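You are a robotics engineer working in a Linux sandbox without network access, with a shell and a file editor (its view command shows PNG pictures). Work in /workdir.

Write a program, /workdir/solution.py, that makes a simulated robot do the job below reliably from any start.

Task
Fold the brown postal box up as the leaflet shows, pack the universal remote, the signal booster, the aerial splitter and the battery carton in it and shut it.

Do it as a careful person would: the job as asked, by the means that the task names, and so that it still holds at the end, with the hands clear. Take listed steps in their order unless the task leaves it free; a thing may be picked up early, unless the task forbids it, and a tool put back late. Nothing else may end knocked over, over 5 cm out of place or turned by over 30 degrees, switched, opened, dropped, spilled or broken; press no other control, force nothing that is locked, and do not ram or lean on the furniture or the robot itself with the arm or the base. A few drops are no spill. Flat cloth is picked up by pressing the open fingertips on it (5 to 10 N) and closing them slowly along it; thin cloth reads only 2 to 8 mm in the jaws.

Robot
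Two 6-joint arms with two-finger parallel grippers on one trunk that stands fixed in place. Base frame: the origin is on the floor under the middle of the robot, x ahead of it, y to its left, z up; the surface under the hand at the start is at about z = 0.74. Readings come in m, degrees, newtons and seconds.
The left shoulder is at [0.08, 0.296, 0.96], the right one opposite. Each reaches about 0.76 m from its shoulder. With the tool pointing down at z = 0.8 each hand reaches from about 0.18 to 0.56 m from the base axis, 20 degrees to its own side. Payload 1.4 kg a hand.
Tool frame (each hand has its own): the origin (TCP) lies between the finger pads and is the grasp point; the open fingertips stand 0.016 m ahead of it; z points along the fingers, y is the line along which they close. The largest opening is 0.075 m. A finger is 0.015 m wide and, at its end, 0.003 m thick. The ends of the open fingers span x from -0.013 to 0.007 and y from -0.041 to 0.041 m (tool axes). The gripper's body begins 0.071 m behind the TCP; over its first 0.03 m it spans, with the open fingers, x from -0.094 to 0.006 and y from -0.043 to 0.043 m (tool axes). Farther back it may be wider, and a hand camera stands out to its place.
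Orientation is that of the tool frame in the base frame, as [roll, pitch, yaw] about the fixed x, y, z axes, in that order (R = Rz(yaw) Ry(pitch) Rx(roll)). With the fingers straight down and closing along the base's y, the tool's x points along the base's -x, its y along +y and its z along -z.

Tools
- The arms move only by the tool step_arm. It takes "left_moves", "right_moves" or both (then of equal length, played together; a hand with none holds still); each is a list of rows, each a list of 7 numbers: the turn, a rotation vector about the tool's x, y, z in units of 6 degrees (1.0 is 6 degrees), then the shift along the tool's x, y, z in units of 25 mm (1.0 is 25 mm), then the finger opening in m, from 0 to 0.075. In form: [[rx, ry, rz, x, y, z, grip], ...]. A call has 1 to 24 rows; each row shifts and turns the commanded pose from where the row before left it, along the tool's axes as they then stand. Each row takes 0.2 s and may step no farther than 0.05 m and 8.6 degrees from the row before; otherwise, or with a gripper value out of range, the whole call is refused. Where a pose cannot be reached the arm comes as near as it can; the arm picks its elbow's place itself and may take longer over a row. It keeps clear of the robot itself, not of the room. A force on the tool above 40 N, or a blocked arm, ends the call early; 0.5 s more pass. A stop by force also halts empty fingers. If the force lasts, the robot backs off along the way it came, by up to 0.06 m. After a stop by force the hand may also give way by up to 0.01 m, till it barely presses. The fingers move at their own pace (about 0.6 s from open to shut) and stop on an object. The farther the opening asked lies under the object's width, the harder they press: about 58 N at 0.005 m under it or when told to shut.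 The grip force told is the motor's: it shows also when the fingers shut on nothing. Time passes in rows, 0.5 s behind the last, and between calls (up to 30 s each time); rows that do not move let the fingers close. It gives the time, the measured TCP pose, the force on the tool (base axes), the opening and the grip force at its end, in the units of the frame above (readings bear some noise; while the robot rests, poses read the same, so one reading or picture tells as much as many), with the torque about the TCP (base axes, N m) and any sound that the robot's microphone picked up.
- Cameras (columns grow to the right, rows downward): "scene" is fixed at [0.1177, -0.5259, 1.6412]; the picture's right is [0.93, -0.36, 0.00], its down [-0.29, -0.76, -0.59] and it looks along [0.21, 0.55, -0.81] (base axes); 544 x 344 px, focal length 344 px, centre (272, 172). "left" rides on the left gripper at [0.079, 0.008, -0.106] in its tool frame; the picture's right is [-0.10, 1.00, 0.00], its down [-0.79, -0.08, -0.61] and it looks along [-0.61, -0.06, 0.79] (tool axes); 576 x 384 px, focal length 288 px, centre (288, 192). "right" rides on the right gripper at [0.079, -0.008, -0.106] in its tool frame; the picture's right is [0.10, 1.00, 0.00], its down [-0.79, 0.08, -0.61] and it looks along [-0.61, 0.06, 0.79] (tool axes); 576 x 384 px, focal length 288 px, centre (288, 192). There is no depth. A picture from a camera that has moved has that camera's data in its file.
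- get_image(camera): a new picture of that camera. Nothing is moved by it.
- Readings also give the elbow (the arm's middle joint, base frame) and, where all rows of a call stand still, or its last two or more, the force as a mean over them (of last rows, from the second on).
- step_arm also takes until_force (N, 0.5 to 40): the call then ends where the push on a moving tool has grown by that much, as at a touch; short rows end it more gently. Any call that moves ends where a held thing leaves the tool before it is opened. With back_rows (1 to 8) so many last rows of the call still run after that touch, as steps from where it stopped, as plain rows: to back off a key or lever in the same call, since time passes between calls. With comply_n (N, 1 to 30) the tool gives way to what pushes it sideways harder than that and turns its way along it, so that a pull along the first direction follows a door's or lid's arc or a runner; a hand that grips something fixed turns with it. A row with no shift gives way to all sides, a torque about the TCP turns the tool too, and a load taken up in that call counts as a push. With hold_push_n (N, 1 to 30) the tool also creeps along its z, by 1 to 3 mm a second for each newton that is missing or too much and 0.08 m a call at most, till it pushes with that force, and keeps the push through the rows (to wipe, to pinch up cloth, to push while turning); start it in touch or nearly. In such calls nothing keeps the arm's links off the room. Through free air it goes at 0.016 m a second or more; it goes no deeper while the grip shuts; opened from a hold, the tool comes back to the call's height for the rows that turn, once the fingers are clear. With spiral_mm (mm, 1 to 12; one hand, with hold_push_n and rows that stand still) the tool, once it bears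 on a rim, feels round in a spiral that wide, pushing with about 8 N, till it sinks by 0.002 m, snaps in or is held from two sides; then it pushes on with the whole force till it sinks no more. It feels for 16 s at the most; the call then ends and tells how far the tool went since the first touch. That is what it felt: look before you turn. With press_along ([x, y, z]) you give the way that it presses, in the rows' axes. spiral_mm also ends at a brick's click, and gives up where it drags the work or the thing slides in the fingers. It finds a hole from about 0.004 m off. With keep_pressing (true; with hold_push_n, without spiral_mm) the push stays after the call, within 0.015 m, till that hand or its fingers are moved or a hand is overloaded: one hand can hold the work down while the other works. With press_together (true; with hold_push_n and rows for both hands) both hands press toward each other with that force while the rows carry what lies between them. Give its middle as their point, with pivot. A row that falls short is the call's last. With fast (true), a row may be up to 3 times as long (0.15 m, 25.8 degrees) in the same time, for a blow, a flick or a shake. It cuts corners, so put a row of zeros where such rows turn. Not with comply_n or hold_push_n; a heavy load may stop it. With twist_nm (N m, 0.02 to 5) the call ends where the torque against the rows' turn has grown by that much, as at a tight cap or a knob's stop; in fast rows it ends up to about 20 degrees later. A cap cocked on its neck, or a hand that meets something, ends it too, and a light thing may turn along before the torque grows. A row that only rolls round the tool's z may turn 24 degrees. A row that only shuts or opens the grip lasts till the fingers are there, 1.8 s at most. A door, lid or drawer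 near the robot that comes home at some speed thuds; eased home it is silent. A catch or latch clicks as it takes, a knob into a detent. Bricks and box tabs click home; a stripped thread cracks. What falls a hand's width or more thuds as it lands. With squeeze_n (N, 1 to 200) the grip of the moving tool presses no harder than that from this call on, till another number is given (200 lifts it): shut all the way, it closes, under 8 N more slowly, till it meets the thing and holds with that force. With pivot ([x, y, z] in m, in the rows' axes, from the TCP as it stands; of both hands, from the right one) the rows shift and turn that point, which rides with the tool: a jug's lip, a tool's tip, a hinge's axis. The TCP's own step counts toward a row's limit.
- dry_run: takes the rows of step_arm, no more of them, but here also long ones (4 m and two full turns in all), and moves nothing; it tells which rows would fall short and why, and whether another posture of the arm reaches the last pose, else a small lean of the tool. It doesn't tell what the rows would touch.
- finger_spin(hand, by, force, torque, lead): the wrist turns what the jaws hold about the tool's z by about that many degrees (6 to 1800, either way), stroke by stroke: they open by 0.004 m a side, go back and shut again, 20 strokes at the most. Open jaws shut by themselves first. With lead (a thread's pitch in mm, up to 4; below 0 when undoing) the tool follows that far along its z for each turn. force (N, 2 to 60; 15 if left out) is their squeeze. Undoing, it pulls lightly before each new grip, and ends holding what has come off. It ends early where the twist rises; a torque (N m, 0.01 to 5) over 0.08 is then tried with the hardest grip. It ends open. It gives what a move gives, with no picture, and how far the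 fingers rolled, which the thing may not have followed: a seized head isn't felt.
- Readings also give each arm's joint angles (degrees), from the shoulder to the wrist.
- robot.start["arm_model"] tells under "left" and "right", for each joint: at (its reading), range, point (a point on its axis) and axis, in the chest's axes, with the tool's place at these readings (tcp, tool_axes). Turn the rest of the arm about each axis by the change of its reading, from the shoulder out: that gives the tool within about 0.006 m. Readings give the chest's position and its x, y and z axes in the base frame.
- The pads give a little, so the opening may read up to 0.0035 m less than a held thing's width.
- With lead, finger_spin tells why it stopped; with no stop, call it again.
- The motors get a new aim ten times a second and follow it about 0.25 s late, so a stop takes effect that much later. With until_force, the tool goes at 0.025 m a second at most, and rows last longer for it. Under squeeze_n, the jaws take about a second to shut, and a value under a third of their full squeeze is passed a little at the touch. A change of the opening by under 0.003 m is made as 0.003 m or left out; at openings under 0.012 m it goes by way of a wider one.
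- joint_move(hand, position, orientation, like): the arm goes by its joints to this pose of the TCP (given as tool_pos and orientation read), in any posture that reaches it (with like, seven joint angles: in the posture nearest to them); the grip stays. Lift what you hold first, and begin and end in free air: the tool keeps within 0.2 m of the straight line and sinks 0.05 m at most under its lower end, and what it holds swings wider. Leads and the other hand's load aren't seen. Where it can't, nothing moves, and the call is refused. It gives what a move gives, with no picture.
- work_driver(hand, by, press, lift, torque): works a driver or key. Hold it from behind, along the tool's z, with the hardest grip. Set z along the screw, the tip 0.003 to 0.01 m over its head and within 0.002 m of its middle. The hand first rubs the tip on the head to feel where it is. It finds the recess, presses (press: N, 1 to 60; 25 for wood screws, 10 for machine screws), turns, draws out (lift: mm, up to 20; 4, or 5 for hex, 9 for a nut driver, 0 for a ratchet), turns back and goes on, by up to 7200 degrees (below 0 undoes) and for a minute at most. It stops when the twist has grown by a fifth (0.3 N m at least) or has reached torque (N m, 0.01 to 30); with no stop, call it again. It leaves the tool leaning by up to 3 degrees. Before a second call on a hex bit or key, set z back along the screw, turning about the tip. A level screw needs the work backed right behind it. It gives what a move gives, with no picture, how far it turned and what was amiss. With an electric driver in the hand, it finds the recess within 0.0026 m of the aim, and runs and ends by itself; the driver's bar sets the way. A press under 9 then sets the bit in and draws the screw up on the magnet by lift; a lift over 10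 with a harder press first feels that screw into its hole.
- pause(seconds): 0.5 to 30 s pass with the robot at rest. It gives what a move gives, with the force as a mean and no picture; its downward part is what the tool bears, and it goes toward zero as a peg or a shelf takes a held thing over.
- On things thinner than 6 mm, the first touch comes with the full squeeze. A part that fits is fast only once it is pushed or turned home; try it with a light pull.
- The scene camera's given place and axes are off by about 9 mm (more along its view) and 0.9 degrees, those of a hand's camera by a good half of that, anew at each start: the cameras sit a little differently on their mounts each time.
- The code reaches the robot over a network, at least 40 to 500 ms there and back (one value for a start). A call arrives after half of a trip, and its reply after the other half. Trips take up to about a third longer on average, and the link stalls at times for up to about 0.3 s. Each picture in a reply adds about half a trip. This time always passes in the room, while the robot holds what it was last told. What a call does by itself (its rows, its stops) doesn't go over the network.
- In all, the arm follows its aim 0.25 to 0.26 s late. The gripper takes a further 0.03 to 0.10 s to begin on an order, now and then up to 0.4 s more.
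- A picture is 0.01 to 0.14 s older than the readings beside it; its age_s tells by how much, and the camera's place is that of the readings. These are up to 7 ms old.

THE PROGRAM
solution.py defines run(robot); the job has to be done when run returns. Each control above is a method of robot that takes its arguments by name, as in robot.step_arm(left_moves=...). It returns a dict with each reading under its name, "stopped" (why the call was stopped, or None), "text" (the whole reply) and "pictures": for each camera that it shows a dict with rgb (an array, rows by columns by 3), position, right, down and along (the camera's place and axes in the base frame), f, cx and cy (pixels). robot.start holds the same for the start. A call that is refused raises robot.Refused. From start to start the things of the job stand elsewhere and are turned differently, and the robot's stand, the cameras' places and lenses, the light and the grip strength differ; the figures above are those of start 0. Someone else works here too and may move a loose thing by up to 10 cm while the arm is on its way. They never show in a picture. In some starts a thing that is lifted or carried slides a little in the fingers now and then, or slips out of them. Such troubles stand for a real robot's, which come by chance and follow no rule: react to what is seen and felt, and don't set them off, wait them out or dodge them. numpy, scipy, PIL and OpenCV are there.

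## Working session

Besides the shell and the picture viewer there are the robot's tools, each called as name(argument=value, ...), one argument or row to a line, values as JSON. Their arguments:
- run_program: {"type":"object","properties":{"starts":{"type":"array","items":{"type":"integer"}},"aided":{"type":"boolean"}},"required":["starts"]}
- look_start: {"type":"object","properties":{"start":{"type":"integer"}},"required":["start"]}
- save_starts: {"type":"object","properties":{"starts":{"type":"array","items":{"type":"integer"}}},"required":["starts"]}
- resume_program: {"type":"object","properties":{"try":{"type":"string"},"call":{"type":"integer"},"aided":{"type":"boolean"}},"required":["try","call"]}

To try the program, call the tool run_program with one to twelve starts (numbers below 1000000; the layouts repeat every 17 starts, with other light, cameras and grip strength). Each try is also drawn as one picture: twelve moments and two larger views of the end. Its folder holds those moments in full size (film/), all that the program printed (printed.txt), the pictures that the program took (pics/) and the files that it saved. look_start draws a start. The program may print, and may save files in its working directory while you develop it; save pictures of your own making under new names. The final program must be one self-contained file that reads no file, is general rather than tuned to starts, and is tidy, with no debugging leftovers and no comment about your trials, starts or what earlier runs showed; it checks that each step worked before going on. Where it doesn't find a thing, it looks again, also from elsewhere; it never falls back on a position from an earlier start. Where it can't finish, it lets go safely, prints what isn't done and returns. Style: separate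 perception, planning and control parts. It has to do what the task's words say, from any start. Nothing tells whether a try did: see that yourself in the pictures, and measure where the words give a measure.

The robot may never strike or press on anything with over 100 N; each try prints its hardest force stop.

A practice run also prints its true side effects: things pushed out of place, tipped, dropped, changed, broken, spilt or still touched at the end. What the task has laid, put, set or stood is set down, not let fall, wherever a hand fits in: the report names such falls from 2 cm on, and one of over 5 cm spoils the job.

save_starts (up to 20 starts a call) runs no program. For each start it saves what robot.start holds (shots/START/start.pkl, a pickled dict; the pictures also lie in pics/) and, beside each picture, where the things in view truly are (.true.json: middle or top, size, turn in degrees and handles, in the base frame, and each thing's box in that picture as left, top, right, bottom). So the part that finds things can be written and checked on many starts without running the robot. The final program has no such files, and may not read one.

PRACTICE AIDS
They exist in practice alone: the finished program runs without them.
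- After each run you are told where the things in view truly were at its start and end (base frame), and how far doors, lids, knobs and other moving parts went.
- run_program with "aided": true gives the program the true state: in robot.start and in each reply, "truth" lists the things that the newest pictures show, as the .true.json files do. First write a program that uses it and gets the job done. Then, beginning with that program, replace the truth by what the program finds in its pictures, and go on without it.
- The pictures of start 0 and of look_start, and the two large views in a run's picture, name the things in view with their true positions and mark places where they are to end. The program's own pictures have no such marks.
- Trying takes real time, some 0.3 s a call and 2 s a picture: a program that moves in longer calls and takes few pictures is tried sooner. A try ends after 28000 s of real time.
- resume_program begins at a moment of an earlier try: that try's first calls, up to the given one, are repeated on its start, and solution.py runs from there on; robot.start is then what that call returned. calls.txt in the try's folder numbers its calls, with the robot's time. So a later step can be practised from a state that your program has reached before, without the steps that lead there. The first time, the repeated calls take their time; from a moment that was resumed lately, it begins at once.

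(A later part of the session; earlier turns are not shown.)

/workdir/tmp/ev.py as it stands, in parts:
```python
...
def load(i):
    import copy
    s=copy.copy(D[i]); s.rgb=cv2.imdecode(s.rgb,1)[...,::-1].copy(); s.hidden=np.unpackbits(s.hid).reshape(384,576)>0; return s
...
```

View /workdir/tmp/v.png

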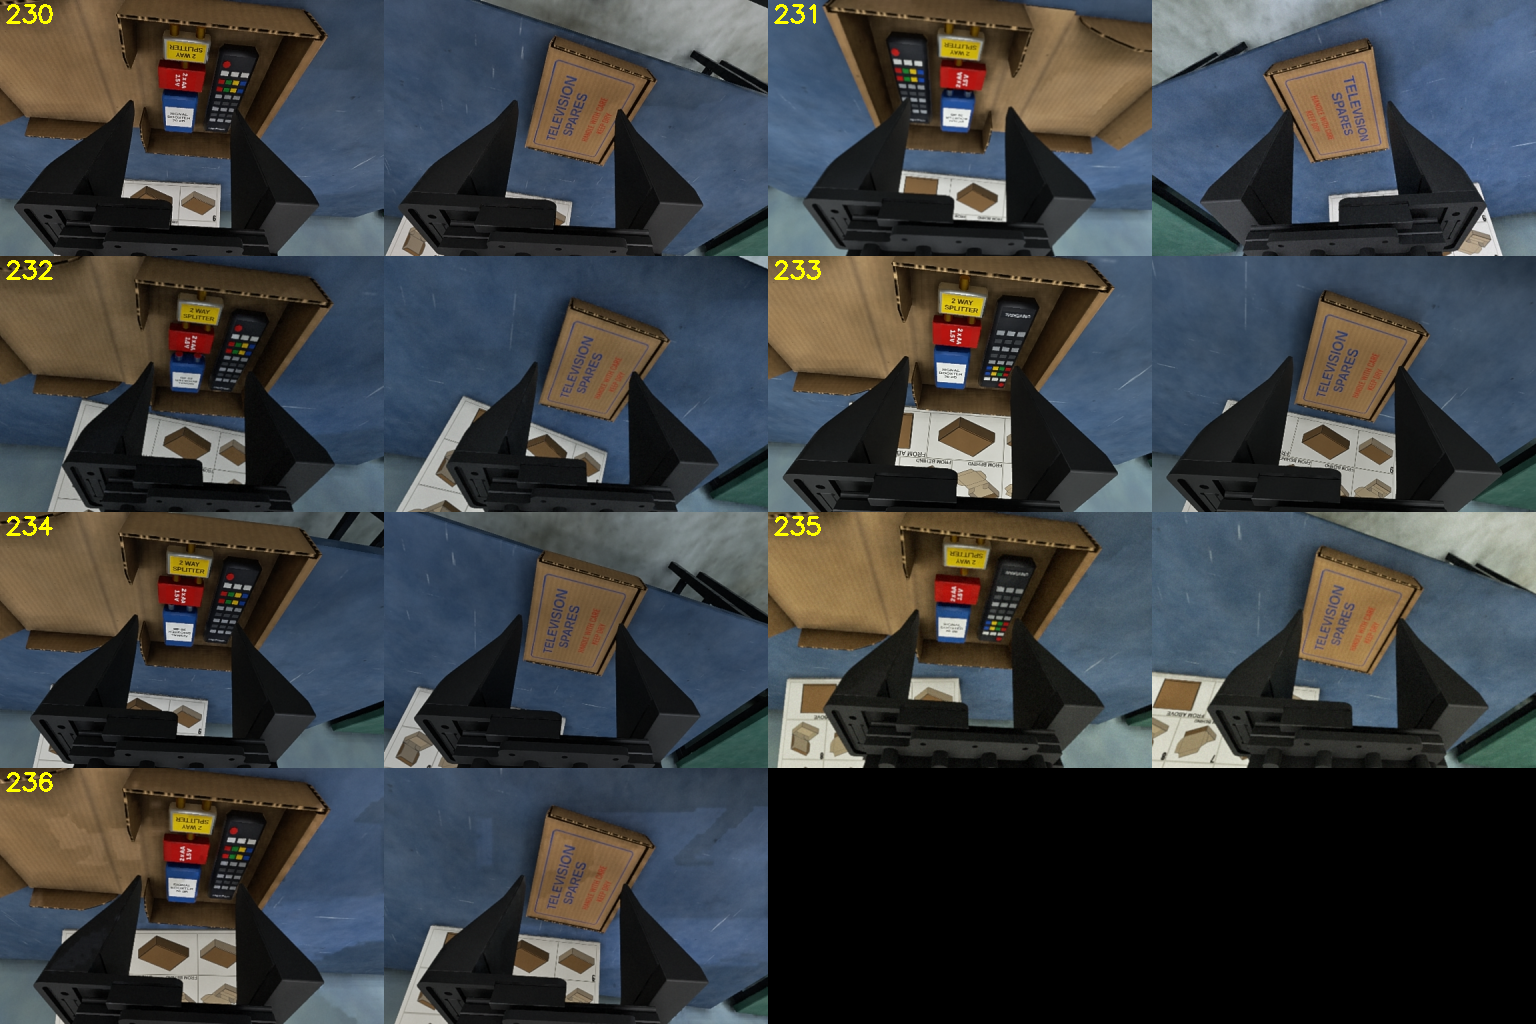

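run_program(
  starts=[230,231,232,234],
  aided=true,
)

```text
start 230: the program ran to its end; ended at 481 s after 285 calls; force stops 1, the hardest at 40 N; side effects: none; picture: runs/121_start230/film.png
truly, at the start (base frame, m): brown postal box middle [0.499, 0.039, 0.741], turned 167.0 degrees; universal remote middle [0.713, 0.33, 0.749], turned 151.0 degrees; brown postal box inside top [0.499, 0.038, 0.743], turned 167.0 degrees; signal booster middle [0.583, -0.364, 0.751], turned 38.0 degrees; aerial splitter middle [0.352, -0.393, 0.748], turned 171.0 degrees; battery carton middle [0.468, 0.328, 0.748], turned -60.0 degrees; brown postal box right lid wing middle [0.337, -0.138, 0.741], turned to 0.0 degrees (shut 90.0, open 0.0); brown postal box right back ear middle [0.352, -0.034, 0.741], turned to 0.0 degrees (shut 90.0, open 0.0); brown postal box lid middle [0.451, -0.162, 0.741], turned to 0.0 degrees (shut 90.0, open 0.0); brown postal box back wall middle [0.474, -0.064, 0.741], turned to -0.0 degrees (shut 90.0, open 0.0); brown postal box lid flap middle [0.428, -0.256, 0.741], turned to 0.0 degrees (shut 90.0, open 0.0); brown postal box right side middle [0.376, 0.069, 0.741], turned to 0.0 degrees (shut 90.0, open 0.0); brown postal box left lid wing middle [0.563, -0.192, 0.741], turned to 0.0 degrees (shut 90.0, open 0.0); brown postal box left back ear middle [0.597, -0.093, 0.741], turned to 0.0 degrees (shut 90.0, open 0.0); brown postal box right front ear middle [0.401, 0.173, 0.741], turned to -0.0 degrees (shut 90.0, open 0.0); brown postal box front wall middle [0.524, 0.143, 0.741], turned to -0.0 degrees (shut 90.0, open 0.0)
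truly, at the end (base frame, m): brown postal box middle [0.38, 0.035, 0.741], turned 180.0 degrees; universal remote middle [0.713, 0.33, 0.749], turned 151.0 degrees; brown postal box inside top [0.38, 0.033, 0.743], turned 180.0 degrees; signal booster middle [0.583, -0.364, 0.751], turned 38.0 degrees; aerial splitter middle [0.352, -0.393, 0.748], turned 171.0 degrees; battery carton middle [0.468, 0.328, 0.748], turned -60.0 degrees; brown postal box lid flap middle [0.378, -0.269, 0.742], turned to 0.0 degrees (shut 90.0, open 0.0); brown postal box right lid wing middle [0.263, -0.175, 0.742], turned to 0.1 degrees (shut 90.0, open 0.0); brown postal box lid middle [0.379, -0.173, 0.741], turned to -0.0 degrees (shut 90.0, open 0.0); brown postal box wall top middle [0.381, 0.113, 0.79], turned to 91.5 degrees (shut 90.0, open 0.0); brown postal box front wall middle [0.381, 0.116, 0.766], turned to 89.4 degrees (shut 90.0, open 0.0); brown postal box inner wall middle [0.381, 0.109, 0.766], turned to 87.7 degrees (shut 90.0, open 0.0); brown postal box left lid wing middle [0.495, -0.177, 0.742], turned to 0.1 degrees (shut 90.0, open 0.0); brown postal box right back ear middle [0.306, -0.044, 0.766], turned to 87.4 degrees (shut 90.0, open 0.0); brown postal box back wall middle [0.379, -0.072, 0.741], turned to 0.0 degrees (shut 90.0, open 0.0); brown postal box right side middle [0.279, 0.035, 0.766], turned to 90.4 degrees (shut 90.0, open 0.0)
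truly, parts that move: brown postal box right lid wing turns from 90 (shut) to 0 (open) degrees: 0 at the start, 0 to 0.1 on the way, 0.1 at the end; brown postal box right back ear turns from 90 (shut) to 0 (open) degrees: 0 at the start, -71.8 to 162 on the way, 87.4 at the end; brown postal box lid turns from 90 (shut) to 0 (open) degrees: 0 at the start, 0 to 0 on the way, -0 at the end; brown postal box back wall turns from 90 (shut) to 0 (open) degrees: -0 at the start, -0 to -0 on the way, 0 at the end; brown postal box lid flap turns from 90 (shut) to 0 (open) degrees: 0 at the start, 0 to 0 on the way, 0 at the end; brown postal box right side turns from 90 (shut) to 0 (open) degrees: 0 at the start, 0 to 158.9 on the way, 90.4 at the end; brown postal box left lid wing turns from 90 (shut) to 0 (open) degrees: 0 at the start, 0 to 0.1 on the way, 0.1 at the end; brown postal box left back ear turns from 90 (shut) to 0 (open) degrees: 0 at the start, -40.1 to 165.1 on the way, 86.4 at the end
OK 8 ['[85] raising the far side: stopped in row 6 (left hand): the force on the tool passed its limit'] fear+=90 side+=90 inner=88 rim=92 bear+=87 front=89 bear-=86 side-=89 fear-=90

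start 231: the program ran to its end; ended at 552 s after 341 calls; force stops 0; side effects: none; picture: runs/121_start231/film.png
truly, at the start (base frame, m): brown postal box middle [0.477, 0.044, 0.741], turned -22.0 degrees; universal remote middle [0.414, 0.37, 0.749], turned 121.0 degrees; brown postal box inside top [0.478, 0.046, 0.743], turned -22.0 degrees; signal booster middle [0.53, -0.235, 0.751], turned -69.0 degrees; aerial splitter middle [0.345, -0.188, 0.748], turned -57.0 degrees; battery carton middle [0.513, 0.482, 0.748], turned -163.0 degrees; brown postal box left front ear middle [0.32, -0.01, 0.741], turned to -0.0 degrees (shut 90.0, open 0.0); brown postal box inner wall middle [0.418, -0.106, 0.741], turned to -0.0 degrees (shut 90.0, open 0.0); brown postal box wall top middle [0.428, -0.081, 0.741], turned to -0.0 degrees (shut 90.0, open 0.0); brown postal box left back ear middle [0.398, 0.189, 0.741], turned to 0.0 degrees (shut 90.0, open 0.0); brown postal box front wall middle [0.438, -0.055, 0.741], turned to -0.0 degrees (shut 90.0, open 0.0); brown postal box left lid wing middle [0.446, 0.282, 0.741], turned to 0.0 degrees (shut 90.0, open 0.0); brown postal box left side middle [0.36, 0.09, 0.741], turned to 0.0 degrees (shut 90.0, open 0.0); brown postal box back wall middle [0.516, 0.143, 0.741], turned to -0.0 degrees (shut 90.0, open 0.0); brown postal box lid middle [0.553, 0.237, 0.741], turned to 0.0 degrees (shut 90.0, open 0.0); brown postal box right front ear middle [0.555, -0.102, 0.741], turned to -0.0 degrees (shut 90.0, open 0.0)
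truly, at the end (base frame, m): brown postal box middle [0.408, -0.043, 0.742], turned -2.0 degrees; universal remote middle [0.378, 0.447, 0.749], turned 89.0 degrees; brown postal box inside top [0.408, -0.041, 0.743], turned -2.0 degrees; signal booster middle [0.53, -0.295, 0.751], turned -92.0 degrees; aerial splitter middle [0.307, -0.306, 0.748], turned -91.0 degrees; battery carton middle [0.513, 0.482, 0.748], turned -163.0 degrees; brown postal box lid flap middle [0.419, 0.261, 0.742], turned to 0.0 degrees (shut 90.0, open 0.0); brown postal box left lid wing middle [0.3, 0.172, 0.742], turned to 0.1 degrees (shut 90.0, open 0.0); brown postal box lid middle [0.416, 0.165, 0.742], turned to -0.0 degrees (shut 90.0, open 0.0); brown postal box left front ear middle [0.333, -0.118, 0.766], turned to 89.6 degrees (shut 90.0, open 0.0); brown postal box wall top middle [0.406, -0.121, 0.79], turned to 91.5 degrees (shut 90.0, open 0.0); brown postal box front wall middle [0.405, -0.124, 0.766], turned to 89.4 degrees (shut 90.0, open 0.0); brown postal box inner wall middle [0.406, -0.117, 0.766], turned to 87.7 degrees (shut 90.0, open 0.0); brown postal box right lid wing middle [0.532, 0.164, 0.742], turned to 0.1 degrees (shut 90.0, open 0.0); brown postal box left back ear middle [0.337, 0.04, 0.766], turned to 86.4 degrees (shut 90.0, open 0.0); brown postal box right front ear middle [0.478, -0.123, 0.766], turned to 89.6 degrees (shut 90.0, open 0.0)
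truly, parts that move: brown postal box left front ear turns from 90 (shut) to 0 (open) degrees: -0 at the start, -66.9 to 158.7 on the way, 89.6 at the end; brown postal box inner wall turns from 90 (shut) to 0 (open) degrees: -0 at the start, -0 to 110.2 on the way, 87.7 at the end; brown postal box wall top turns from 90 (shut) to 0 (open) degrees: -0 at the start, -0 to 97.8 on the way, 91.5 at the end; brown postal box left back ear turns from 90 (shut) to 0 (open) degrees: 0 at the start, -66.9 to 160.5 on the way, 86.4 at the end; brown postal box front wall turns from 90 (shut) to 0 (open) degrees: -0 at the start, -0.1 to 90.7 on the way, 89.4 at the end; brown postal box left lid wing turns from 90 (shut) to 0 (open) degrees: 0 at the start, 0 to 0.1 on the way, 0.1 at the end; brown postal box left side turns from 90 (shut) to 0 (open) degrees: 0 at the start, 0 to 157.4 on the way, 89.7 at the end; brown postal box back wall turns from 90 (shut) to 0 (open) degrees: -0 at the start, -0 to -0 on the way, 0 at the end
OK 8 [] bear+=86 side+=90 inner=88 rim=92 front=89 fear+=90 bear-=89 side-=89 fear-=90

start 232: the program ran to its end; ended at 421 s after 256 calls; force stops 0; side effects: none; picture: runs/121_start232/film.png
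truly, at the start (base frame, m): brown postal box middle [0.387, -0.045, 0.741], turned 169.0 degrees; universal remote middle [0.417, 0.315, 0.749], turned 64.0 degrees; brown postal box inside top [0.387, -0.047, 0.743], turned 169.0 degrees; aerial splitter middle [0.513, -0.398, 0.748], turned 40.0 degrees; battery carton middle [0.239, 0.331, 0.748], turned 75.0 degrees; brown postal box right front ear middle [0.284, 0.084, 0.741], turned to -0.0 degrees (shut 90.0, open 0.0); brown postal box wall top middle [0.412, 0.086, 0.741], turned to -0.0 degrees (shut 90.0, open 0.0); brown postal box front wall middle [0.407, 0.059, 0.741], turned to -0.0 degrees (shut 90.0, open 0.0); brown postal box inner wall middle [0.418, 0.113, 0.741], turned to -0.0 degrees (shut 90.0, open 0.0); brown postal box lid middle [0.348, -0.249, 0.741], turned to 0.0 degrees (shut 90.0, open 0.0); brown postal box back wall middle [0.367, -0.15, 0.741], turned to -0.0 degrees (shut 90.0, open 0.0); brown postal box right side middle [0.263, -0.022, 0.741], turned to 0.0 degrees (shut 90.0, open 0.0); brown postal box right lid wing middle [0.234, -0.23, 0.741], turned to 0.0 degrees (shut 90.0, open 0.0); brown postal box right back ear middle [0.244, -0.126, 0.741], turned to 0.0 degrees (shut 90.0, open 0.0); brown postal box lid flap middle [0.33, -0.344, 0.741], turned to 0.0 degrees (shut 90.0, open 0.0); brown postal box left lid wing middle [0.462, -0.274, 0.741], turned to 0.0 degrees (shut 90.0, open 0.0)
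truly, at the end (base frame, m): brown postal box middle [0.401, 0.034, 0.742], turned 179.0 degrees; universal remote middle [0.417, 0.315, 0.749], turned 64.0 degrees; brown postal box inside top [0.401, 0.032, 0.743], turned 179.0 degrees; signal booster middle [0.233, -0.449, 0.751], turned -36.0 degrees; aerial splitter middle [0.513, -0.398, 0.748], turned 40.0 degrees; battery carton middle [0.239, 0.331, 0.748], turned 75.0 degrees; brown postal box lid flap middle [0.398, -0.27, 0.742], turned to 0.2 degrees (shut 90.0, open 0.0); brown postal box right lid wing middle [0.283, -0.175, 0.742], turned to 0.1 degrees (shut 90.0, open 0.0); brown postal box lid middle [0.399, -0.173, 0.741], turned to 0.0 degrees (shut 90.0, open 0.0); brown postal box wall top middle [0.402, 0.112, 0.79], turned to 92.0 degrees (shut 90.0, open 0.0); brown postal box front wall middle [0.402, 0.116, 0.766], turned to 89.4 degrees (shut 90.0, open 0.0); brown postal box inner wall middle [0.402, 0.109, 0.766], turned to 87.1 degrees (shut 90.0, open 0.0); brown postal box left lid wing middle [0.515, -0.178, 0.742], turned to 0.1 degrees (shut 90.0, open 0.0); brown postal box right back ear middle [0.326, -0.044, 0.766], turned to 88.5 degrees (shut 90.0, open 0.0); brown postal box back wall middle [0.4, -0.072, 0.742], turned to -0.0 degrees (shut 90.0, open 0.0); brown postal box right side middle [0.3, 0.035, 0.766], turned to 89.7 degrees (shut 90.0, open 0.0)
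truly, parts that move: brown postal box right front ear turns from 90 (shut) to 0 (open) degrees: -0 at the start, -63.2 to 161.6 on the way, 89.6 at the end; brown postal box wall top turns from 90 (shut) to 0 (open) degrees: -0 at the start, -0 to 98 on the way, 92 at the end; brown postal box front wall turns from 90 (shut) to 0 (open) degrees: -0 at the start, -0.1 to 90.5 on the way, 89.4 at the end; brown postal box inner wall turns from 90 (shut) to 0 (open) degrees: -0 at the start, -0 to 109.9 on the way, 87.1 at the end; brown postal box lid turns from 90 (shut) to 0 (open) degrees: 0 at the start, 0 to 0 on the way, 0 at the end; brown postal box back wall turns from 90 (shut) to 0 (open) degrees: -0 at the start, -0 to -0 on the way, -0 at the end; brown postal box right side turns from 90 (shut) to 0 (open) degrees: 0 at the start, 0 to 156.2 on the way, 89.7 at the end; brown postal box right lid wing turns from 90 (shut) to 0 (open) degrees: 0 at the start, 0 to 0.1 on the way, 0.1 at the end
OK 8 [] bear+=88 fear+=90 inner=87 bear-=88 rim=92 front=89 side+=90 side-=89 fear-=90

start 234: the program ran to its end; ended at 477 s after 270 calls; force stops 0; side effects: none; picture: runs/121_start234/film.png
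truly, at the start (base frame, m): brown postal box middle [0.487, 0.007, 0.741], turned -171.0 degrees; universal remote middle [0.593, 0.29, 0.749], turned 134.0 degrees; brown postal box inside top [0.487, 0.005, 0.743], turned -171.0 degrees; signal booster middle [0.435, -0.37, 0.751], turned -108.0 degrees; aerial splitter middle [0.392, -0.464, 0.748], turned 79.0 degrees; battery carton middle [0.455, 0.29, 0.748], turned -10.0 degrees; brown postal box right lid wing middle [0.404, -0.219, 0.741], turned to 0.0 degrees (shut 90.0, open 0.0); brown postal box right back ear middle [0.378, -0.117, 0.741], turned to 0.0 degrees (shut 90.0, open 0.0); brown postal box right side middle [0.362, -0.012, 0.741], turned to 0.0 degrees (shut 90.0, open 0.0); brown postal box lid middle [0.518, -0.198, 0.741], turned to 0.0 degrees (shut 90.0, open 0.0); brown postal box back wall middle [0.503, -0.098, 0.741], turned to -0.0 degrees (shut 90.0, open 0.0); brown postal box lid flap middle [0.532, -0.294, 0.741], turned to 0.0 degrees (shut 90.0, open 0.0); brown postal box right front ear middle [0.346, 0.094, 0.741], turned to -0.0 degrees (shut 90.0, open 0.0); brown postal box left lid wing middle [0.633, -0.184, 0.741], turned to 0.0 degrees (shut 90.0, open 0.0); brown postal box left back ear middle [0.627, -0.079, 0.741], turned to 0.0 degrees (shut 90.0, open 0.0); brown postal box front wall middle [0.471, 0.112, 0.741], turned to -0.0 degrees (shut 90.0, open 0.0)
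truly, at the end (base frame, m): brown postal box middle [0.404, 0.044, 0.742], turned -178.0 degrees; universal remote middle [0.593, 0.29, 0.749], turned 134.0 degrees; brown postal box inside top [0.404, 0.043, 0.743], turned -178.0 degrees; signal booster middle [0.435, -0.37, 0.751], turned -108.0 degrees; aerial splitter middle [0.392, -0.464, 0.748], turned 79.0 degrees; battery carton middle [0.454, 0.345, 0.748], turned 0.0 degrees; brown postal box lid flap middle [0.413, -0.259, 0.742], turned to 0.0 degrees (shut 90.0, open 0.0); brown postal box right lid wing middle [0.294, -0.169, 0.742], turned to 0.1 degrees (shut 90.0, open 0.0); brown postal box lid middle [0.41, -0.163, 0.742], turned to -0.0 degrees (shut 90.0, open 0.0); brown postal box wall top middle [0.402, 0.123, 0.79], turned to 92.7 degrees (shut 90.0, open 0.0); brown postal box front wall middle [0.402, 0.126, 0.766], turned to 89.4 degrees (shut 90.0, open 0.0); brown postal box inner wall middle [0.402, 0.119, 0.766], turned to 86.5 degrees (shut 90.0, open 0.0); brown postal box right back ear middle [0.333, -0.037, 0.766], turned to 87.0 degrees (shut 90.0, open 0.0); brown postal box right side middle [0.303, 0.041, 0.766], turned to 89.9 degrees (shut 90.0, open 0.0); brown postal box left lid wing middle [0.526, -0.163, 0.742], turned to 0.1 degrees (shut 90.0, open 0.0); brown postal box back wall middle [0.407, -0.062, 0.742], turned to 0.0 degrees (shut 90.0, open 0.0)
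truly, parts that move: brown postal box right lid wing turns from 90 (shut) to 0 (open) degrees: 0 at the start, 0 to 0.1 on the way, 0.1 at the end; brown postal box right back ear turns from 90 (shut) to 0 (open) degrees: 0 at the start, -68 to 160.8 on the way, 87 at the end; brown postal box right side turns from 90 (shut) to 0 (open) degrees: 0 at the start, 0 to 157.7 on the way, 89.9 at the end; brown postal box lid turns from 90 (shut) to 0 (open) degrees: 0 at the start, 0 to 0 on the way, -0 at the end; brown postal box back wall turns from 90 (shut) to 0 (open) degrees: -0 at the start, -0 to -0 on the way, 0 at the end; brown postal box lid flap turns from 90 (shut) to 0 (open) degrees: 0 at the start, 0 to 0.1 on the way, 0 at the end; brown postal box right front ear turns from 90 (shut) to 0 (open) degrees: -0 at the start, -68.1 to 149.2 on the way, 89.6 at the end; brown postal box left lid wing turns from 90 (shut) to 0 (open) degrees: 0 at the start, 0 to 0.1 on the way, 0.1 at the end
OK 8 [] bear+=87 inner=86 fear+=90 rim=93 front=89 side+=90 side-=90 fear-=90 bear-=86
```

```bash
cd /workdir && grep -nE "^  \[(7[4-9]|8[0-9]|9[0-2])\]|TROUBLE" runs/121_start230/log.txt | cut -c1-260; python - <<'E'
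import pickle
for s in (230,231,232,234):
    S=pickle.load(open(f'/workdir/runs/121_start{s}/states.pkl','rb')); print(s,{k:v[0] for k,v in S.items()})
E
```

```text
54:  [74] t124 start/lift_edge 6  l p[423.5  76.7  16. ] F[-1.  1. 24.] o40.7   
55:  [75] t126 start/lift_edge 8  l p[405.3  74.3  42.6] F[ 3. -2. -2.] o74.9   
56:  [76] LOOK l sup 63 ag 1 shift [-0.3  0.4 -0.8] dbox [-3.7  2.1] boxerr [-0.1  4.8] 1.0 | true side-=8 | off {}
57:  [77] t128 start/lift_edge 5  l p[456.5  68.   90.2] F[-5.  2.  0.] o74.9   
58:  [78] t130 start/lift_edge 4  l p[445.1  73.6  32.4] F[ 0. -1.  1.] o74.9   
59:  [79] LOOK l sup 91 ag 0 shift [0.1 0.3 0.1] dbox [ 0.3 -1.3] boxerr [0.2 3.5] 0.7 | true side-=8 | off {}
60:  [80] t131 start/lift_edge 3  l p[445.   73.   26.9] F[-1.  1.  2.] o74.9   
61:  [81] LOOK l sup 86 ag 0 shift [-0.1  0.4 -0.2] dbox [ 0.  -0.5] boxerr [0.2 3.1] 0.7 | true side-=8 | off {}
62:  [82] t134 start/lift_edge 9  l p[446.5  73.8  16.7] F[-8. -1. 24.] o74.1   
63:  [83] t135 start/lift_edge 2  l p[445.9  74.2  15.8] F[-7. -2. 29.] o74.0   
64:  [84] t137 start/lift_edge 8  l p[442.7  73.9  15.4] F[ 2. -2. 26.] o60.3 G9   
65:  [85] t140 start/lift_edge 6  l p[439.9  75.   22.2] F[-0.  1.  2.] o52.9 stopped in row 6 (left hand): the force on the tool passed its limit at 40 N (the readings are from after the stop); the commanded pose is now the measured one  
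66:TROUBLE raising the far side: stopped in row 6 (left hand): the force on the tool passed its limit at 40 N (the readings are from after the stop); the commanded pose is now the measured one [('raise_side', 187), ('start', 133), ('lift_edge', 108), ('move', 
67:  [86] t141 free_hands/withdraw 3  l p[443.9  74.5  24.6] F[-1.  1.  5.] o64.7 r p[ 301.8 -110.   118. ] F[-0.  0. -0.] o0.0   
68:  [87] t143 free_hands/withdraw 7  l p[416.5  75.   74.4] F[ 3. -2. -2.] o64.9   
69:  [88] t145 free_hands/withdraw 7  r p[ 303.7 -141.5  167.3] F[ 0.  0. -1.] o0.0   
70:  [89] t146 free_hands/rise 3  l p[418.7  73.3 149.2] F[ 1. -2. -2.] o64.9 r p[ 302.1 -142.7  167.4] F[-2.  0. -1.] o0.0   
71:  [90] t147 stand_by/rise 1  l p[417.8  74.1 148.1] F[-2.  3. -2.] o64.9   
72:  [91] t151 stand_by/reach 14  l p[278.2 349.4 202.9] F[ 2. -0.  0.] o64.9   
73:  [92] ANCHOR left [-2.   0.8  0.5]
230 {0: 0, 1: 46, 2: 120, 3: 156, 4: 171, 5: 186, 6: 200, 7: 215, 8: 229, 9: 285}
231 {0: 0, 1: 42, 2: 176, 3: 212, 4: 227, 5: 242, 6: 256, 7: 271, 8: 285, 9: 341}
232 {0: 0, 1: 46, 2: 91, 3: 127, 4: 142, 5: 157, 6: 171, 7: 186, 8: 200, 9: 256}
234 {0: 0, 1: 44, 2: 102, 3: 138, 4: 153, 5: 168, 6: 182, 7: 197, 8: 211, 9: 270}
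```

```bash
cd /workdir && cat src/surveying.py | sed -n 1,146p; sed -n 60,146p src/models.py
```

```text
from planning import *

# ======================================================================================================================
# Steps: looking the table over
# ======================================================================================================================

# Views are given for the left hand, as x, y, z, facing, tilt and lean; the close ones from the middle of the blank.
WIDE_VIEWS = ((0.27, 0.36, 1.0, 30, -7, 0), (0.28, 0.27, 1.0, -50, -7, 0))
FAR_VIEWS = ((0.30, 0.31, 0.93, 5, 20, 0),)
SPARE_VIEWS = ((0.30, 0.30, 0.92, -30, 22, 0), (0.26, 0.42, 0.92, 60, 5, 0), (0.38, 0.36, 0.98, 10, 5, 0))
CLOSE_VIEWS = ((-0.06, 0.10, 0.12, -75, 10, 0), (-0.08, 0.13, 0.10, 0, 0, -35), (-0.08, 0.03, 0.20, -15, 0, 0),
               (-0.11, 0.0, 0.08, 0, -8, 0), (-0.04, -0.03, 0.10, -10, 15, -30), (-0.04, -0.03, 0.09, 55, 15, 0),
               (-0.07, 0.05, 0.10, 0, 5, 20))
STAND_BY = (0.29, 0.35, 0.94, 0, 0, 0)


def view(arm, x, y, z, facing, tilt, lean):
    s = SIDE[arm.name]
    return gaze(x, s * y, z, s * facing, tilt, s * lean)


def reach(w, arm, aim, rest=0):
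    """Travels to an aim, going straight in and out where the hand is far from the shoulder."""
    way = [drawn_in(arm, T) for T in (arm.pose(), aim.T) if gap(T, drawn_in(arm, T))[0] > 0.02]
    if gap(arm.pose(), aim.T)[0] < 0.15:
        way = []
    w.travel({arm: [Aim(shifted(T, vec(z=max(0, TABLE + 0.11 - T[2, 3]))), aim.grip) for T in way] + [aim]}, rest)


def stand_by(w, *arms):
    """Takes the hands up and to their own sides."""
    for arm in arms:
        if gap(arm.pose(), view(arm, *STAND_BY))[0] > 0.02:
            w.rise(arm)
            reach(w, arm, Aim(view(arm, *STAND_BY)))


def look_around(w, views):
    shots = []
    for row in views:
        w.travel({arm: Aim(view(arm, *row), OPEN) for arm in w.arms.values()}, rest=3)
        shots += [w.shoot(arm) for arm in w.arms.values()]
    return shots


def balance(w, shots):
    for arm in w.arms.values():
        arm.gains = white_balance([shot for shot in shots if shot.name == arm.name])
    for shot in shots:
        w.located(shot)


def note_things(w, shots, names):
    """Notes where these things are seen best. Returns those that are not seen."""
    missing = []
    for name in names:
        sightings = [find_thing(shot, name, w.arms[shot.name].hidden) for shot in shots]
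        best = max(filter(None, sightings), key=lambda sighting: sighting.quality, default=None)
        if best:
            w.places[name] = best.place
        else:
            w.places.pop(name, None)
            missing.append(name)
    return missing


def search(w, names, shots=()):
    """Finds the things in the pictures at hand, or in new ones from more and more places."""
    for views in (WIDE_VIEWS + FAR_VIEWS, SPARE_VIEWS):
        names = note_things(w, shots, names)
        if not names:
            return
        stand_by(w, *w.arms.values())
        shots = look_around(w, views)
    names = note_things(w, shots, names)
    if names:
        raise Trouble('cannot find the ' + ' and the '.join(names))


def survey(w):
    """Finds the blank, calibrates both arms on it and finds everything else."""
    arms = list(w.arms.values())
    shots = look_around(w, FAR_VIEWS + WIDE_VIEWS)
    balance(w, shots)
    scene = Shot('scene', w.robot.get_image(camera='scene')['pictures']['scene'])
    scene.gains = white_balance([scene])
    box, score = find_box(shots + [scene], [FLAT], range(0, 360, 4))
    if score < 0.6:
        raise Trouble('cannot find the flat box')
    reversed_box, _ = find_box(shots + [scene], [FLAT], heading(-box[:, 1]) + np.arange(-20, 21, 4))
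    x, y, _ = apply(box, vec(y=0.07))
    for arm in arms:
        stand_by(w, *arms)
        for dx, dy, dz, *angles in CLOSE_VIEWS:
            ahead, aside = np.clip(x + dx, 0.28, 0.345), np.clip(y * SIDE[arm.name] + dy, -0.03, 0.3)
            T = view(arm, ahead, aside, TABLE + dz, *angles)
            if joint_margin(arm.name, T) > 3:
                w.travel({arm: Aim(T)}, rest=3)
                shots.append(w.shoot(arm))
    stand_by(w, *arms)

    for arm in arms:
        arm.offsets, arm.mount = np.zeros(6), arm.given_mount
    balance(w, shots)
    results = [calibrate(shots, guess) for guess in (box, reversed_box)]      # from afar its two ends look alike
    w.box, calibrations, agreeing = max(results, key=lambda result: result[2])
    if agreeing < 6:
        raise Trouble('the pictures of the flat box do not agree')
    for arm in arms:
        arm.offsets, arm.mount = calibrations[arm.name]
        arm.hidden = find_gripper([shot for shot in shots if shot.name == arm.name])
    w.front_hand, w.lid_hand = sorted(arms, key=lambda arm: SIDE[arm.name] * w.box[1, 1])
    shots = [w.located(shot) for shot in shots]
    w.edge, w.table = find_table(shots)
    if w.edge is None:
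        raise Trouble("cannot find the table's edge")
    w.leaflet = find_leaflet(shots, w.edge)
    search(w, THINGS, shots)
    w.far_place, w.near_place = work_places(w)


def look_over(w, arm, y, guesses, slide=(0.006, 1.5)):
    """Looks at the box from well above a place on its middle line."""
    x, y, _ = apply(w.box, vec(y=y) * MM)
    T = view(arm, np.clip(x - 0.1, 0.28, 0.38), max(y * SIDE[arm.name], 0), TABLE + 0.22, -10, 0, 0)
    w.travel({arm: Aim(T, OPEN)}, rest=3)
    w.look(arm, guesses, slide, leeway=0.4)
    stand_by(w, arm)


def find_box_again(w, guesses=({},)):
    """Finds the box and its folds when they are not known for sure; the guesses tell how the folds may stand."""
    def look_closely():
        for arm, y, slide in ((w.lid_hand, 100, (0.02, 4.0)), (w.front_hand, -20, (0.006, 1.5))):
            w.doubts.update(dict.fromkeys(guesses[0], 8))
            look_over(w, arm, y, guesses, slide)

    stand_by(w, *w.arms.values())
    known, folds = w.box, dict(w.folds)
    try:
        look_closely()
    except Trouble:
        stand_by(w, *w.arms.values())
        shots, headings = look_around(w, WIDE_VIEWS), heading(known[:, 1]) + np.arange(-48, 49, 3)
        w.box, w.folds = find_box(shots, [{**folds, **guess} for guess in guesses], headings)[0], folds
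        look_closely()
                     for U in moved]).T / np.radians(1e-3)


def sag(hand, q):
    """By how many degrees the hand's weight bends each joint beyond its reading."""
    return JOINT_GIVE * (jacobian(hand, q).T @ np.r_[-EZ, np.cross(forward(hand, q)[:3, :3] @ HAND_MASS_CENTRE, -EZ)])


# The box frame has its origin under the middle of the floor, y toward the lid and x toward the robot, so it is
# left-handed where the lid lies to the robot's left. Places in it are given in mm. Panels marked + are the near ones.
CARD = 3.0


def blank_panels():
    """name: (parent, a point of its crease, the crease's axis, outline) on the flat blank, in m."""
    def both(half):
        return half + [(-x, y) for x, y in reversed(half)]

    panels = {
        'floor': (None, (0, 0), EX, both([(103, -81.7), (103, 81.6)])),
        'front': ('floor', (0, -81.7), -EX, both([(103, -130.7), (103, -81.7)])),
        'rim': ('front', (0, -130.7), -EX, both([(99, -137.5), (99, -130.7)])),
        'inner': ('rim', (0, -137.5), -EX,
                  both([(39, -185.3), (41, -188.3), (71, -188.3), (73, -185.3), (96.1, -185.3), (98.9, -137.5)])),
        'back': ('floor', (0, 81.6), EX, both([(103, 81.6), (103, 130.6)])),
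        'lid': ('back', (0, 130.6), EX, both([(96.8, 130.6), (96.8, 283.5)])),
        'flap': ('lid', (0, 283.5), EX, both([(92.7, 283.5), (80.8, 325)])),
    }
    for s, tag in ((1, '+'), (-1, '-')):
        for name, parent, (x, y), axis, outline in (
                ('side', 'floor', (101.5, 0), -s * EY, [(101.5, -78.3), (150.8, -78.3), (150.8, 78.3), (101.5, 78.3)]),
                ('front ear', 'side' + tag, (0, -78.3), -EX,
                 [(104, -139), (138.6, -139), (148.8, -118.7), (148.8, -78.3), (104, -78.3)]),
                ('back ear', 'side' + tag, (0, 78.3), EX,
                 [(104, 78.3), (149, 78.3), (149, 114.6), (138.9, 134.8), (104, 134.7)]),
                ('wing', 'lid', (96.8, 0), -s * EY,
                 [(96.8, 136), (112.6, 142.6), (125.5, 157.7), (138.4, 181.7), (138.4, 261.5), (96.8, 278.2)])):
            panels[name + tag] = (parent, (s * x, y), axis, [(s * u, v) for u, v in outline][::s])
    return {name: (parent, vec(*crease, CARD / 2) * MM, axis, np.array(outline) * MM)
            for name, (parent, crease, axis, outline) in panels.items()}


PANELS = blank_panels()
FLAT = dict.fromkeys(PANELS, 0.0)


def named(panel, s):
    return panel + ('+' if s > 0 else '-')


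def panel_poses(folds):
    """Where each panel's flat coordinates lie in the box frame, for the given fold angles."""
    poses = {}
    for name, (parent, crease, axis, _) in PANELS.items():
        R = rot(axis, folds[name])
        poses[name] = poses[parent] @ pose(crease - R @ crease, R) if parent else np.eye(4)
    return poses


def box_frame(x, y, lid_heading):
    """The box frame for the middle of the floor and the direction in which the lid lies."""
    toward_lid = rot(EZ, lid_heading)[:, 0]
    across = np.cross(toward_lid, EZ)
    return pose([x, y, TABLE], np.c_[across if across[0] < 0 else -across, toward_lid, EZ])


def block(x, y, low, high):
    return np.array([(i * x / 2, j * y / 2, z) for i in (-1, 1) for j in (-1, 1) for z in (low, high)]) * MM


def lying(x, y, yaw, level=TABLE):
    return pose([x, y, level], rot(EZ, yaw))


class Thing:
    """A thing to pack. The jaws close along its y; `seen` is the part with its colour, `slot` its place in the box."""

    def __init__(self, size, seen, squeeze, slot, nudge):
        self.size, self.seen, self.squeeze, self.slot, self.nudge = vec(*size) * MM, block(*seen), squeeze, slot, nudge


THINGS = {
    'universal remote': Thing((140, 41, 19), (135, 40, 0, 18), 25, (0, -31), 0),
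    'battery carton': Thing((31, 54, 16), (31, 54, 0, 16), 8, (18.5, 29), 0),
    'signal booster': Thing((92, 46, 22), (74, 46, 0, 22), 25, (-43, 29), -6),
    'aerial splitter': Thing((46, 48, 17), (20, 40, 16.5, 17), 25, (61, 25), 6),
}
```

```bash
cd /workdir && sed -n 1,110p src/planning.py; cat dev/slow.py; cat tmp/sv.py
```

```text
from control import *

# ======================================================================================================================
# Planning
# ======================================================================================================================

# ---- How the fingers meet the card -----------------------------------------------------------------------------------

def tool(x, toward=None, tilt=0.0):
    """Fingers down with the tool's x along x, then tilted so that they point that much toward a level direction."""
    R = np.c_[x, np.cross(-EZ, x), -EZ]
    return R if toward is None else rot(np.cross(-EZ, unit(toward)), tilt) @ R


def gaze(x, y, z, facing=0.0, tilt=0.0, lean=0.0):
    """A tool pose whose camera looks toward a heading."""
    ahead = rot(EZ, facing)[:, 0]
    return pose([x, y, z], rot(ahead, lean) @ tool(-ahead, ahead, tilt))


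def pad(R, facing, opening=OPEN):
    """The end of the finger whose pad faces that way, in the tool frame."""
    return vec(0, -np.sign(R[:, 1] @ facing) * opening / 2, TIP[2])


def finger_surface():
    """Points on the pad and the back of the finger on the +y side, with the jaws shut."""
    points = []
    for up in np.arange(0, 62, 2.0):
        thickness = np.interp(up, [0, 16, 36, 61], [3, 5, 11, 25])
        for x in np.linspace(-6 - up, 6.5, 7 + int(up / 2)):
            points += [(x, 0, 16 - up), (x, np.interp(x, [-6 - up, -6], [3, thickness]), 16 - up)]
    return np.array(points) * MM


FINGER = finger_surface()


def against(name, folds, spot, R, point):
    """Where a finger's end is when it touches a panel's outer face near a spot, and that face's inward normal."""
    T = panel_poses(folds)[name]
    finger = np.vstack([FINGER * [1, side, 1] - TIP for side in ([np.sign(point[1])] if point[1] else [1, -1])])
    surface = finger @ (T[:3, :3].T @ R).T + vec(*spot) * MM
    depth = surface[within(PANELS[name][3], surface[:, :2]), 2].max()
    return apply(T, vec(*spot) * MM - depth * EZ) / MM, T[:3, 2]


# ---- Room on the table -----------------------------------------------------------------------------------------------

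class Solid:
    """A box-shaped region, given by its frame and its lowest and highest corner in that frame."""

    def __init__(self, frame, low, high):
        self.frame, self.low, self.high = frame, np.array(low, float), np.array(high, float)

    def points(self, spacing=0.012):
        axes = [np.linspace(a, b, 2 + int((b - a) / spacing)) for a, b in zip(self.low, self.high)]
        grid = np.stack(np.meshgrid(*axes), -1).reshape(-1, 3)
        return apply(self.frame, grid[((grid == self.low) | (grid == self.high)).any(1)])

    def distance(self, points):
        local = apply(inv(self.frame), points)
        return np.linalg.norm(np.maximum(0, np.maximum(self.low - local, local - self.high)), axis=-1).min()


def clearance(solids, points):
    return min((solid.distance(points) for solid in solids), default=1.0)


def thing_solid(name, place):
    size = THINGS[name].size
    return Solid(place, size * [-0.5, -0.5, 0], size * [0.5, 0.5, 1])


def card_solids(box, folds):
    return [Solid(box @ T, [*PANELS[name][3].min(0), 0], [*PANELS[name][3].max(0), CARD * MM])
            for name, T in panel_poses(folds).items()]


def leaflet_solids(foot):
    """The leaflet, which leans back from its foot, and the room behind it."""
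    if foot is None:
        return []
    along = vec(*(foot[1] - foot[0]))
    frame = pose([*foot[0], TABLE], rot(EZ, heading(along) - 90) @ rot(EY, 30))
    return [Solid(frame, (0, -0.015, 0), (0.25, np.linalg.norm(along) + 0.015, 0.34))]


def work_zone(box):
    """Where the card lies and the hands come low while the box is folded."""
    return [Solid(box, vec(-x, low) * MM, vec(x, high, 30) * MM)
            for x, low, high in ((155, -140, 280), (100, -190, 326), (30, -235, 345))]


def swept_zone(frames):
    """Where the card passes as it slides through these frames, and the work zone at the last one."""
    way = [blend(a, b, t) for a, b in zip(frames, frames[1:]) for t in np.linspace(0, 1, 7)[1:]]
    return [solid for frame in way for solid in card_solids(frame, FLAT)] + work_zone(frames[-1])


HAND_BODY = np.vstack([Solid(np.eye(4), vec(*low) * MM, vec(*high) * MM).points(0.02) for low, high in (
    ((-94, -60, -101), (6, 60, -71)), ((-80, -35, -200), (-9, 35, -101)), ((0, -25, -145), (98, 25, -100)))])
TRUNK = [Solid(np.eye(4), (-0.1, -0.47, 0.78), (0.168, 0.47, 0.862)),
         Solid(np.eye(4), (-0.1, -0.37, 0.86), (0.13, 0.37, 1.05))]


def hand_points(T, opening):
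    finger = FINGER[::9] + vec(y=opening / 2)
    return apply(T, np.vstack([HAND_BODY, finger, finger * [1, -1, 1]]))

"""Splits the moves of some functions into single aims and logs the true folds after each."""
from wrap import *
import control
_move=Rig.move; SLOW=[]
def move(w,plans,step=0.03,rest=0,by_joints=False,**o):
    who=traceback.extract_stack()[-2].name
    if who not in SLOW or len(plans)>1: return _move(w,plans,step,rest,by_joints,**o)
    (arm,aims),=plans.items(); aims=aims if isinstance(aims,list) else [aims]
    for i,a in enumerate(aims):
        _move(w,{arm:a},step,rest if i==len(aims)-1 else 0,by_joints,**o)
        tf={}
        for cam in (w.front_hand.name,'scene'):
            if not all(k in tf for k in('back','lid')):
                q=w.robot.get_image(camera=cam); tf.update(true_folds(w))
        log('     TRUE',who,i,fs(tf,['back','lid','wing+','wing-','back ear+','back ear-','flap']))
Rig.move=move
import sys; sys.path.insert(0,'/workdir/src')
from job import *
import os
if os.path.exists("/workdir/tmp/v.png"): os.remove("/workdir/tmp/v.png")
import pickle
np.set_printoptions(precision=1,suppress=True,linewidth=200)
def shots(run):
    S={s.n:s for s in pickle.load(open(f'/workdir/runs/{run}/shots.pkl','rb'))}
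    for s in S.values():
        if s.rgb.ndim==1: s.rgb=cv2.imdecode(s.rgb,1)[...,::-1].copy()
    try: W=state(run,max(pickle.load(open(f'/workdir/runs/{run}/states.pkl','rb'))))
    except Exception: W=None
    for s in S.values():
        if not hasattr(s,'hidden') and s.name in SIDE: s.hidden=filled_in(W.arms[s.name].hidden)
    return S
def state(run,k):
    return pickle.loads(pickle.load(open(f'/workdir/runs/{run}/states.pkl','rb'))[k][1])
def tile(ims,cols,out,scale=1):
    ims=[cv2.resize(i,None,fx=scale,fy=scale,interpolation=cv2.INTER_AREA) for i in ims]
    while len(ims)%cols: ims.append(ims[0]*0)
    cv2.imwrite(out,np.vstack([np.hstack(ims[i:i+cols]) for i in range(0,len(ims),cols)])[...,::-1])
if __name__=='__main__':
    ims=[]
    for a in sys.argv[3:]:
        run,ns=a.split(':'); S=shots(run)
        for n in ns.split(','):
            im=S[int(n)].rgb.copy(); cv2.putText(im,f'{run[4:]} {n}',(5,18),0,.6,(255,255,0),2); ims.append(im)
    tile(ims,int(sys.argv[1]),'/workdir/tmp/v.png',float(sys.argv[2]))
```

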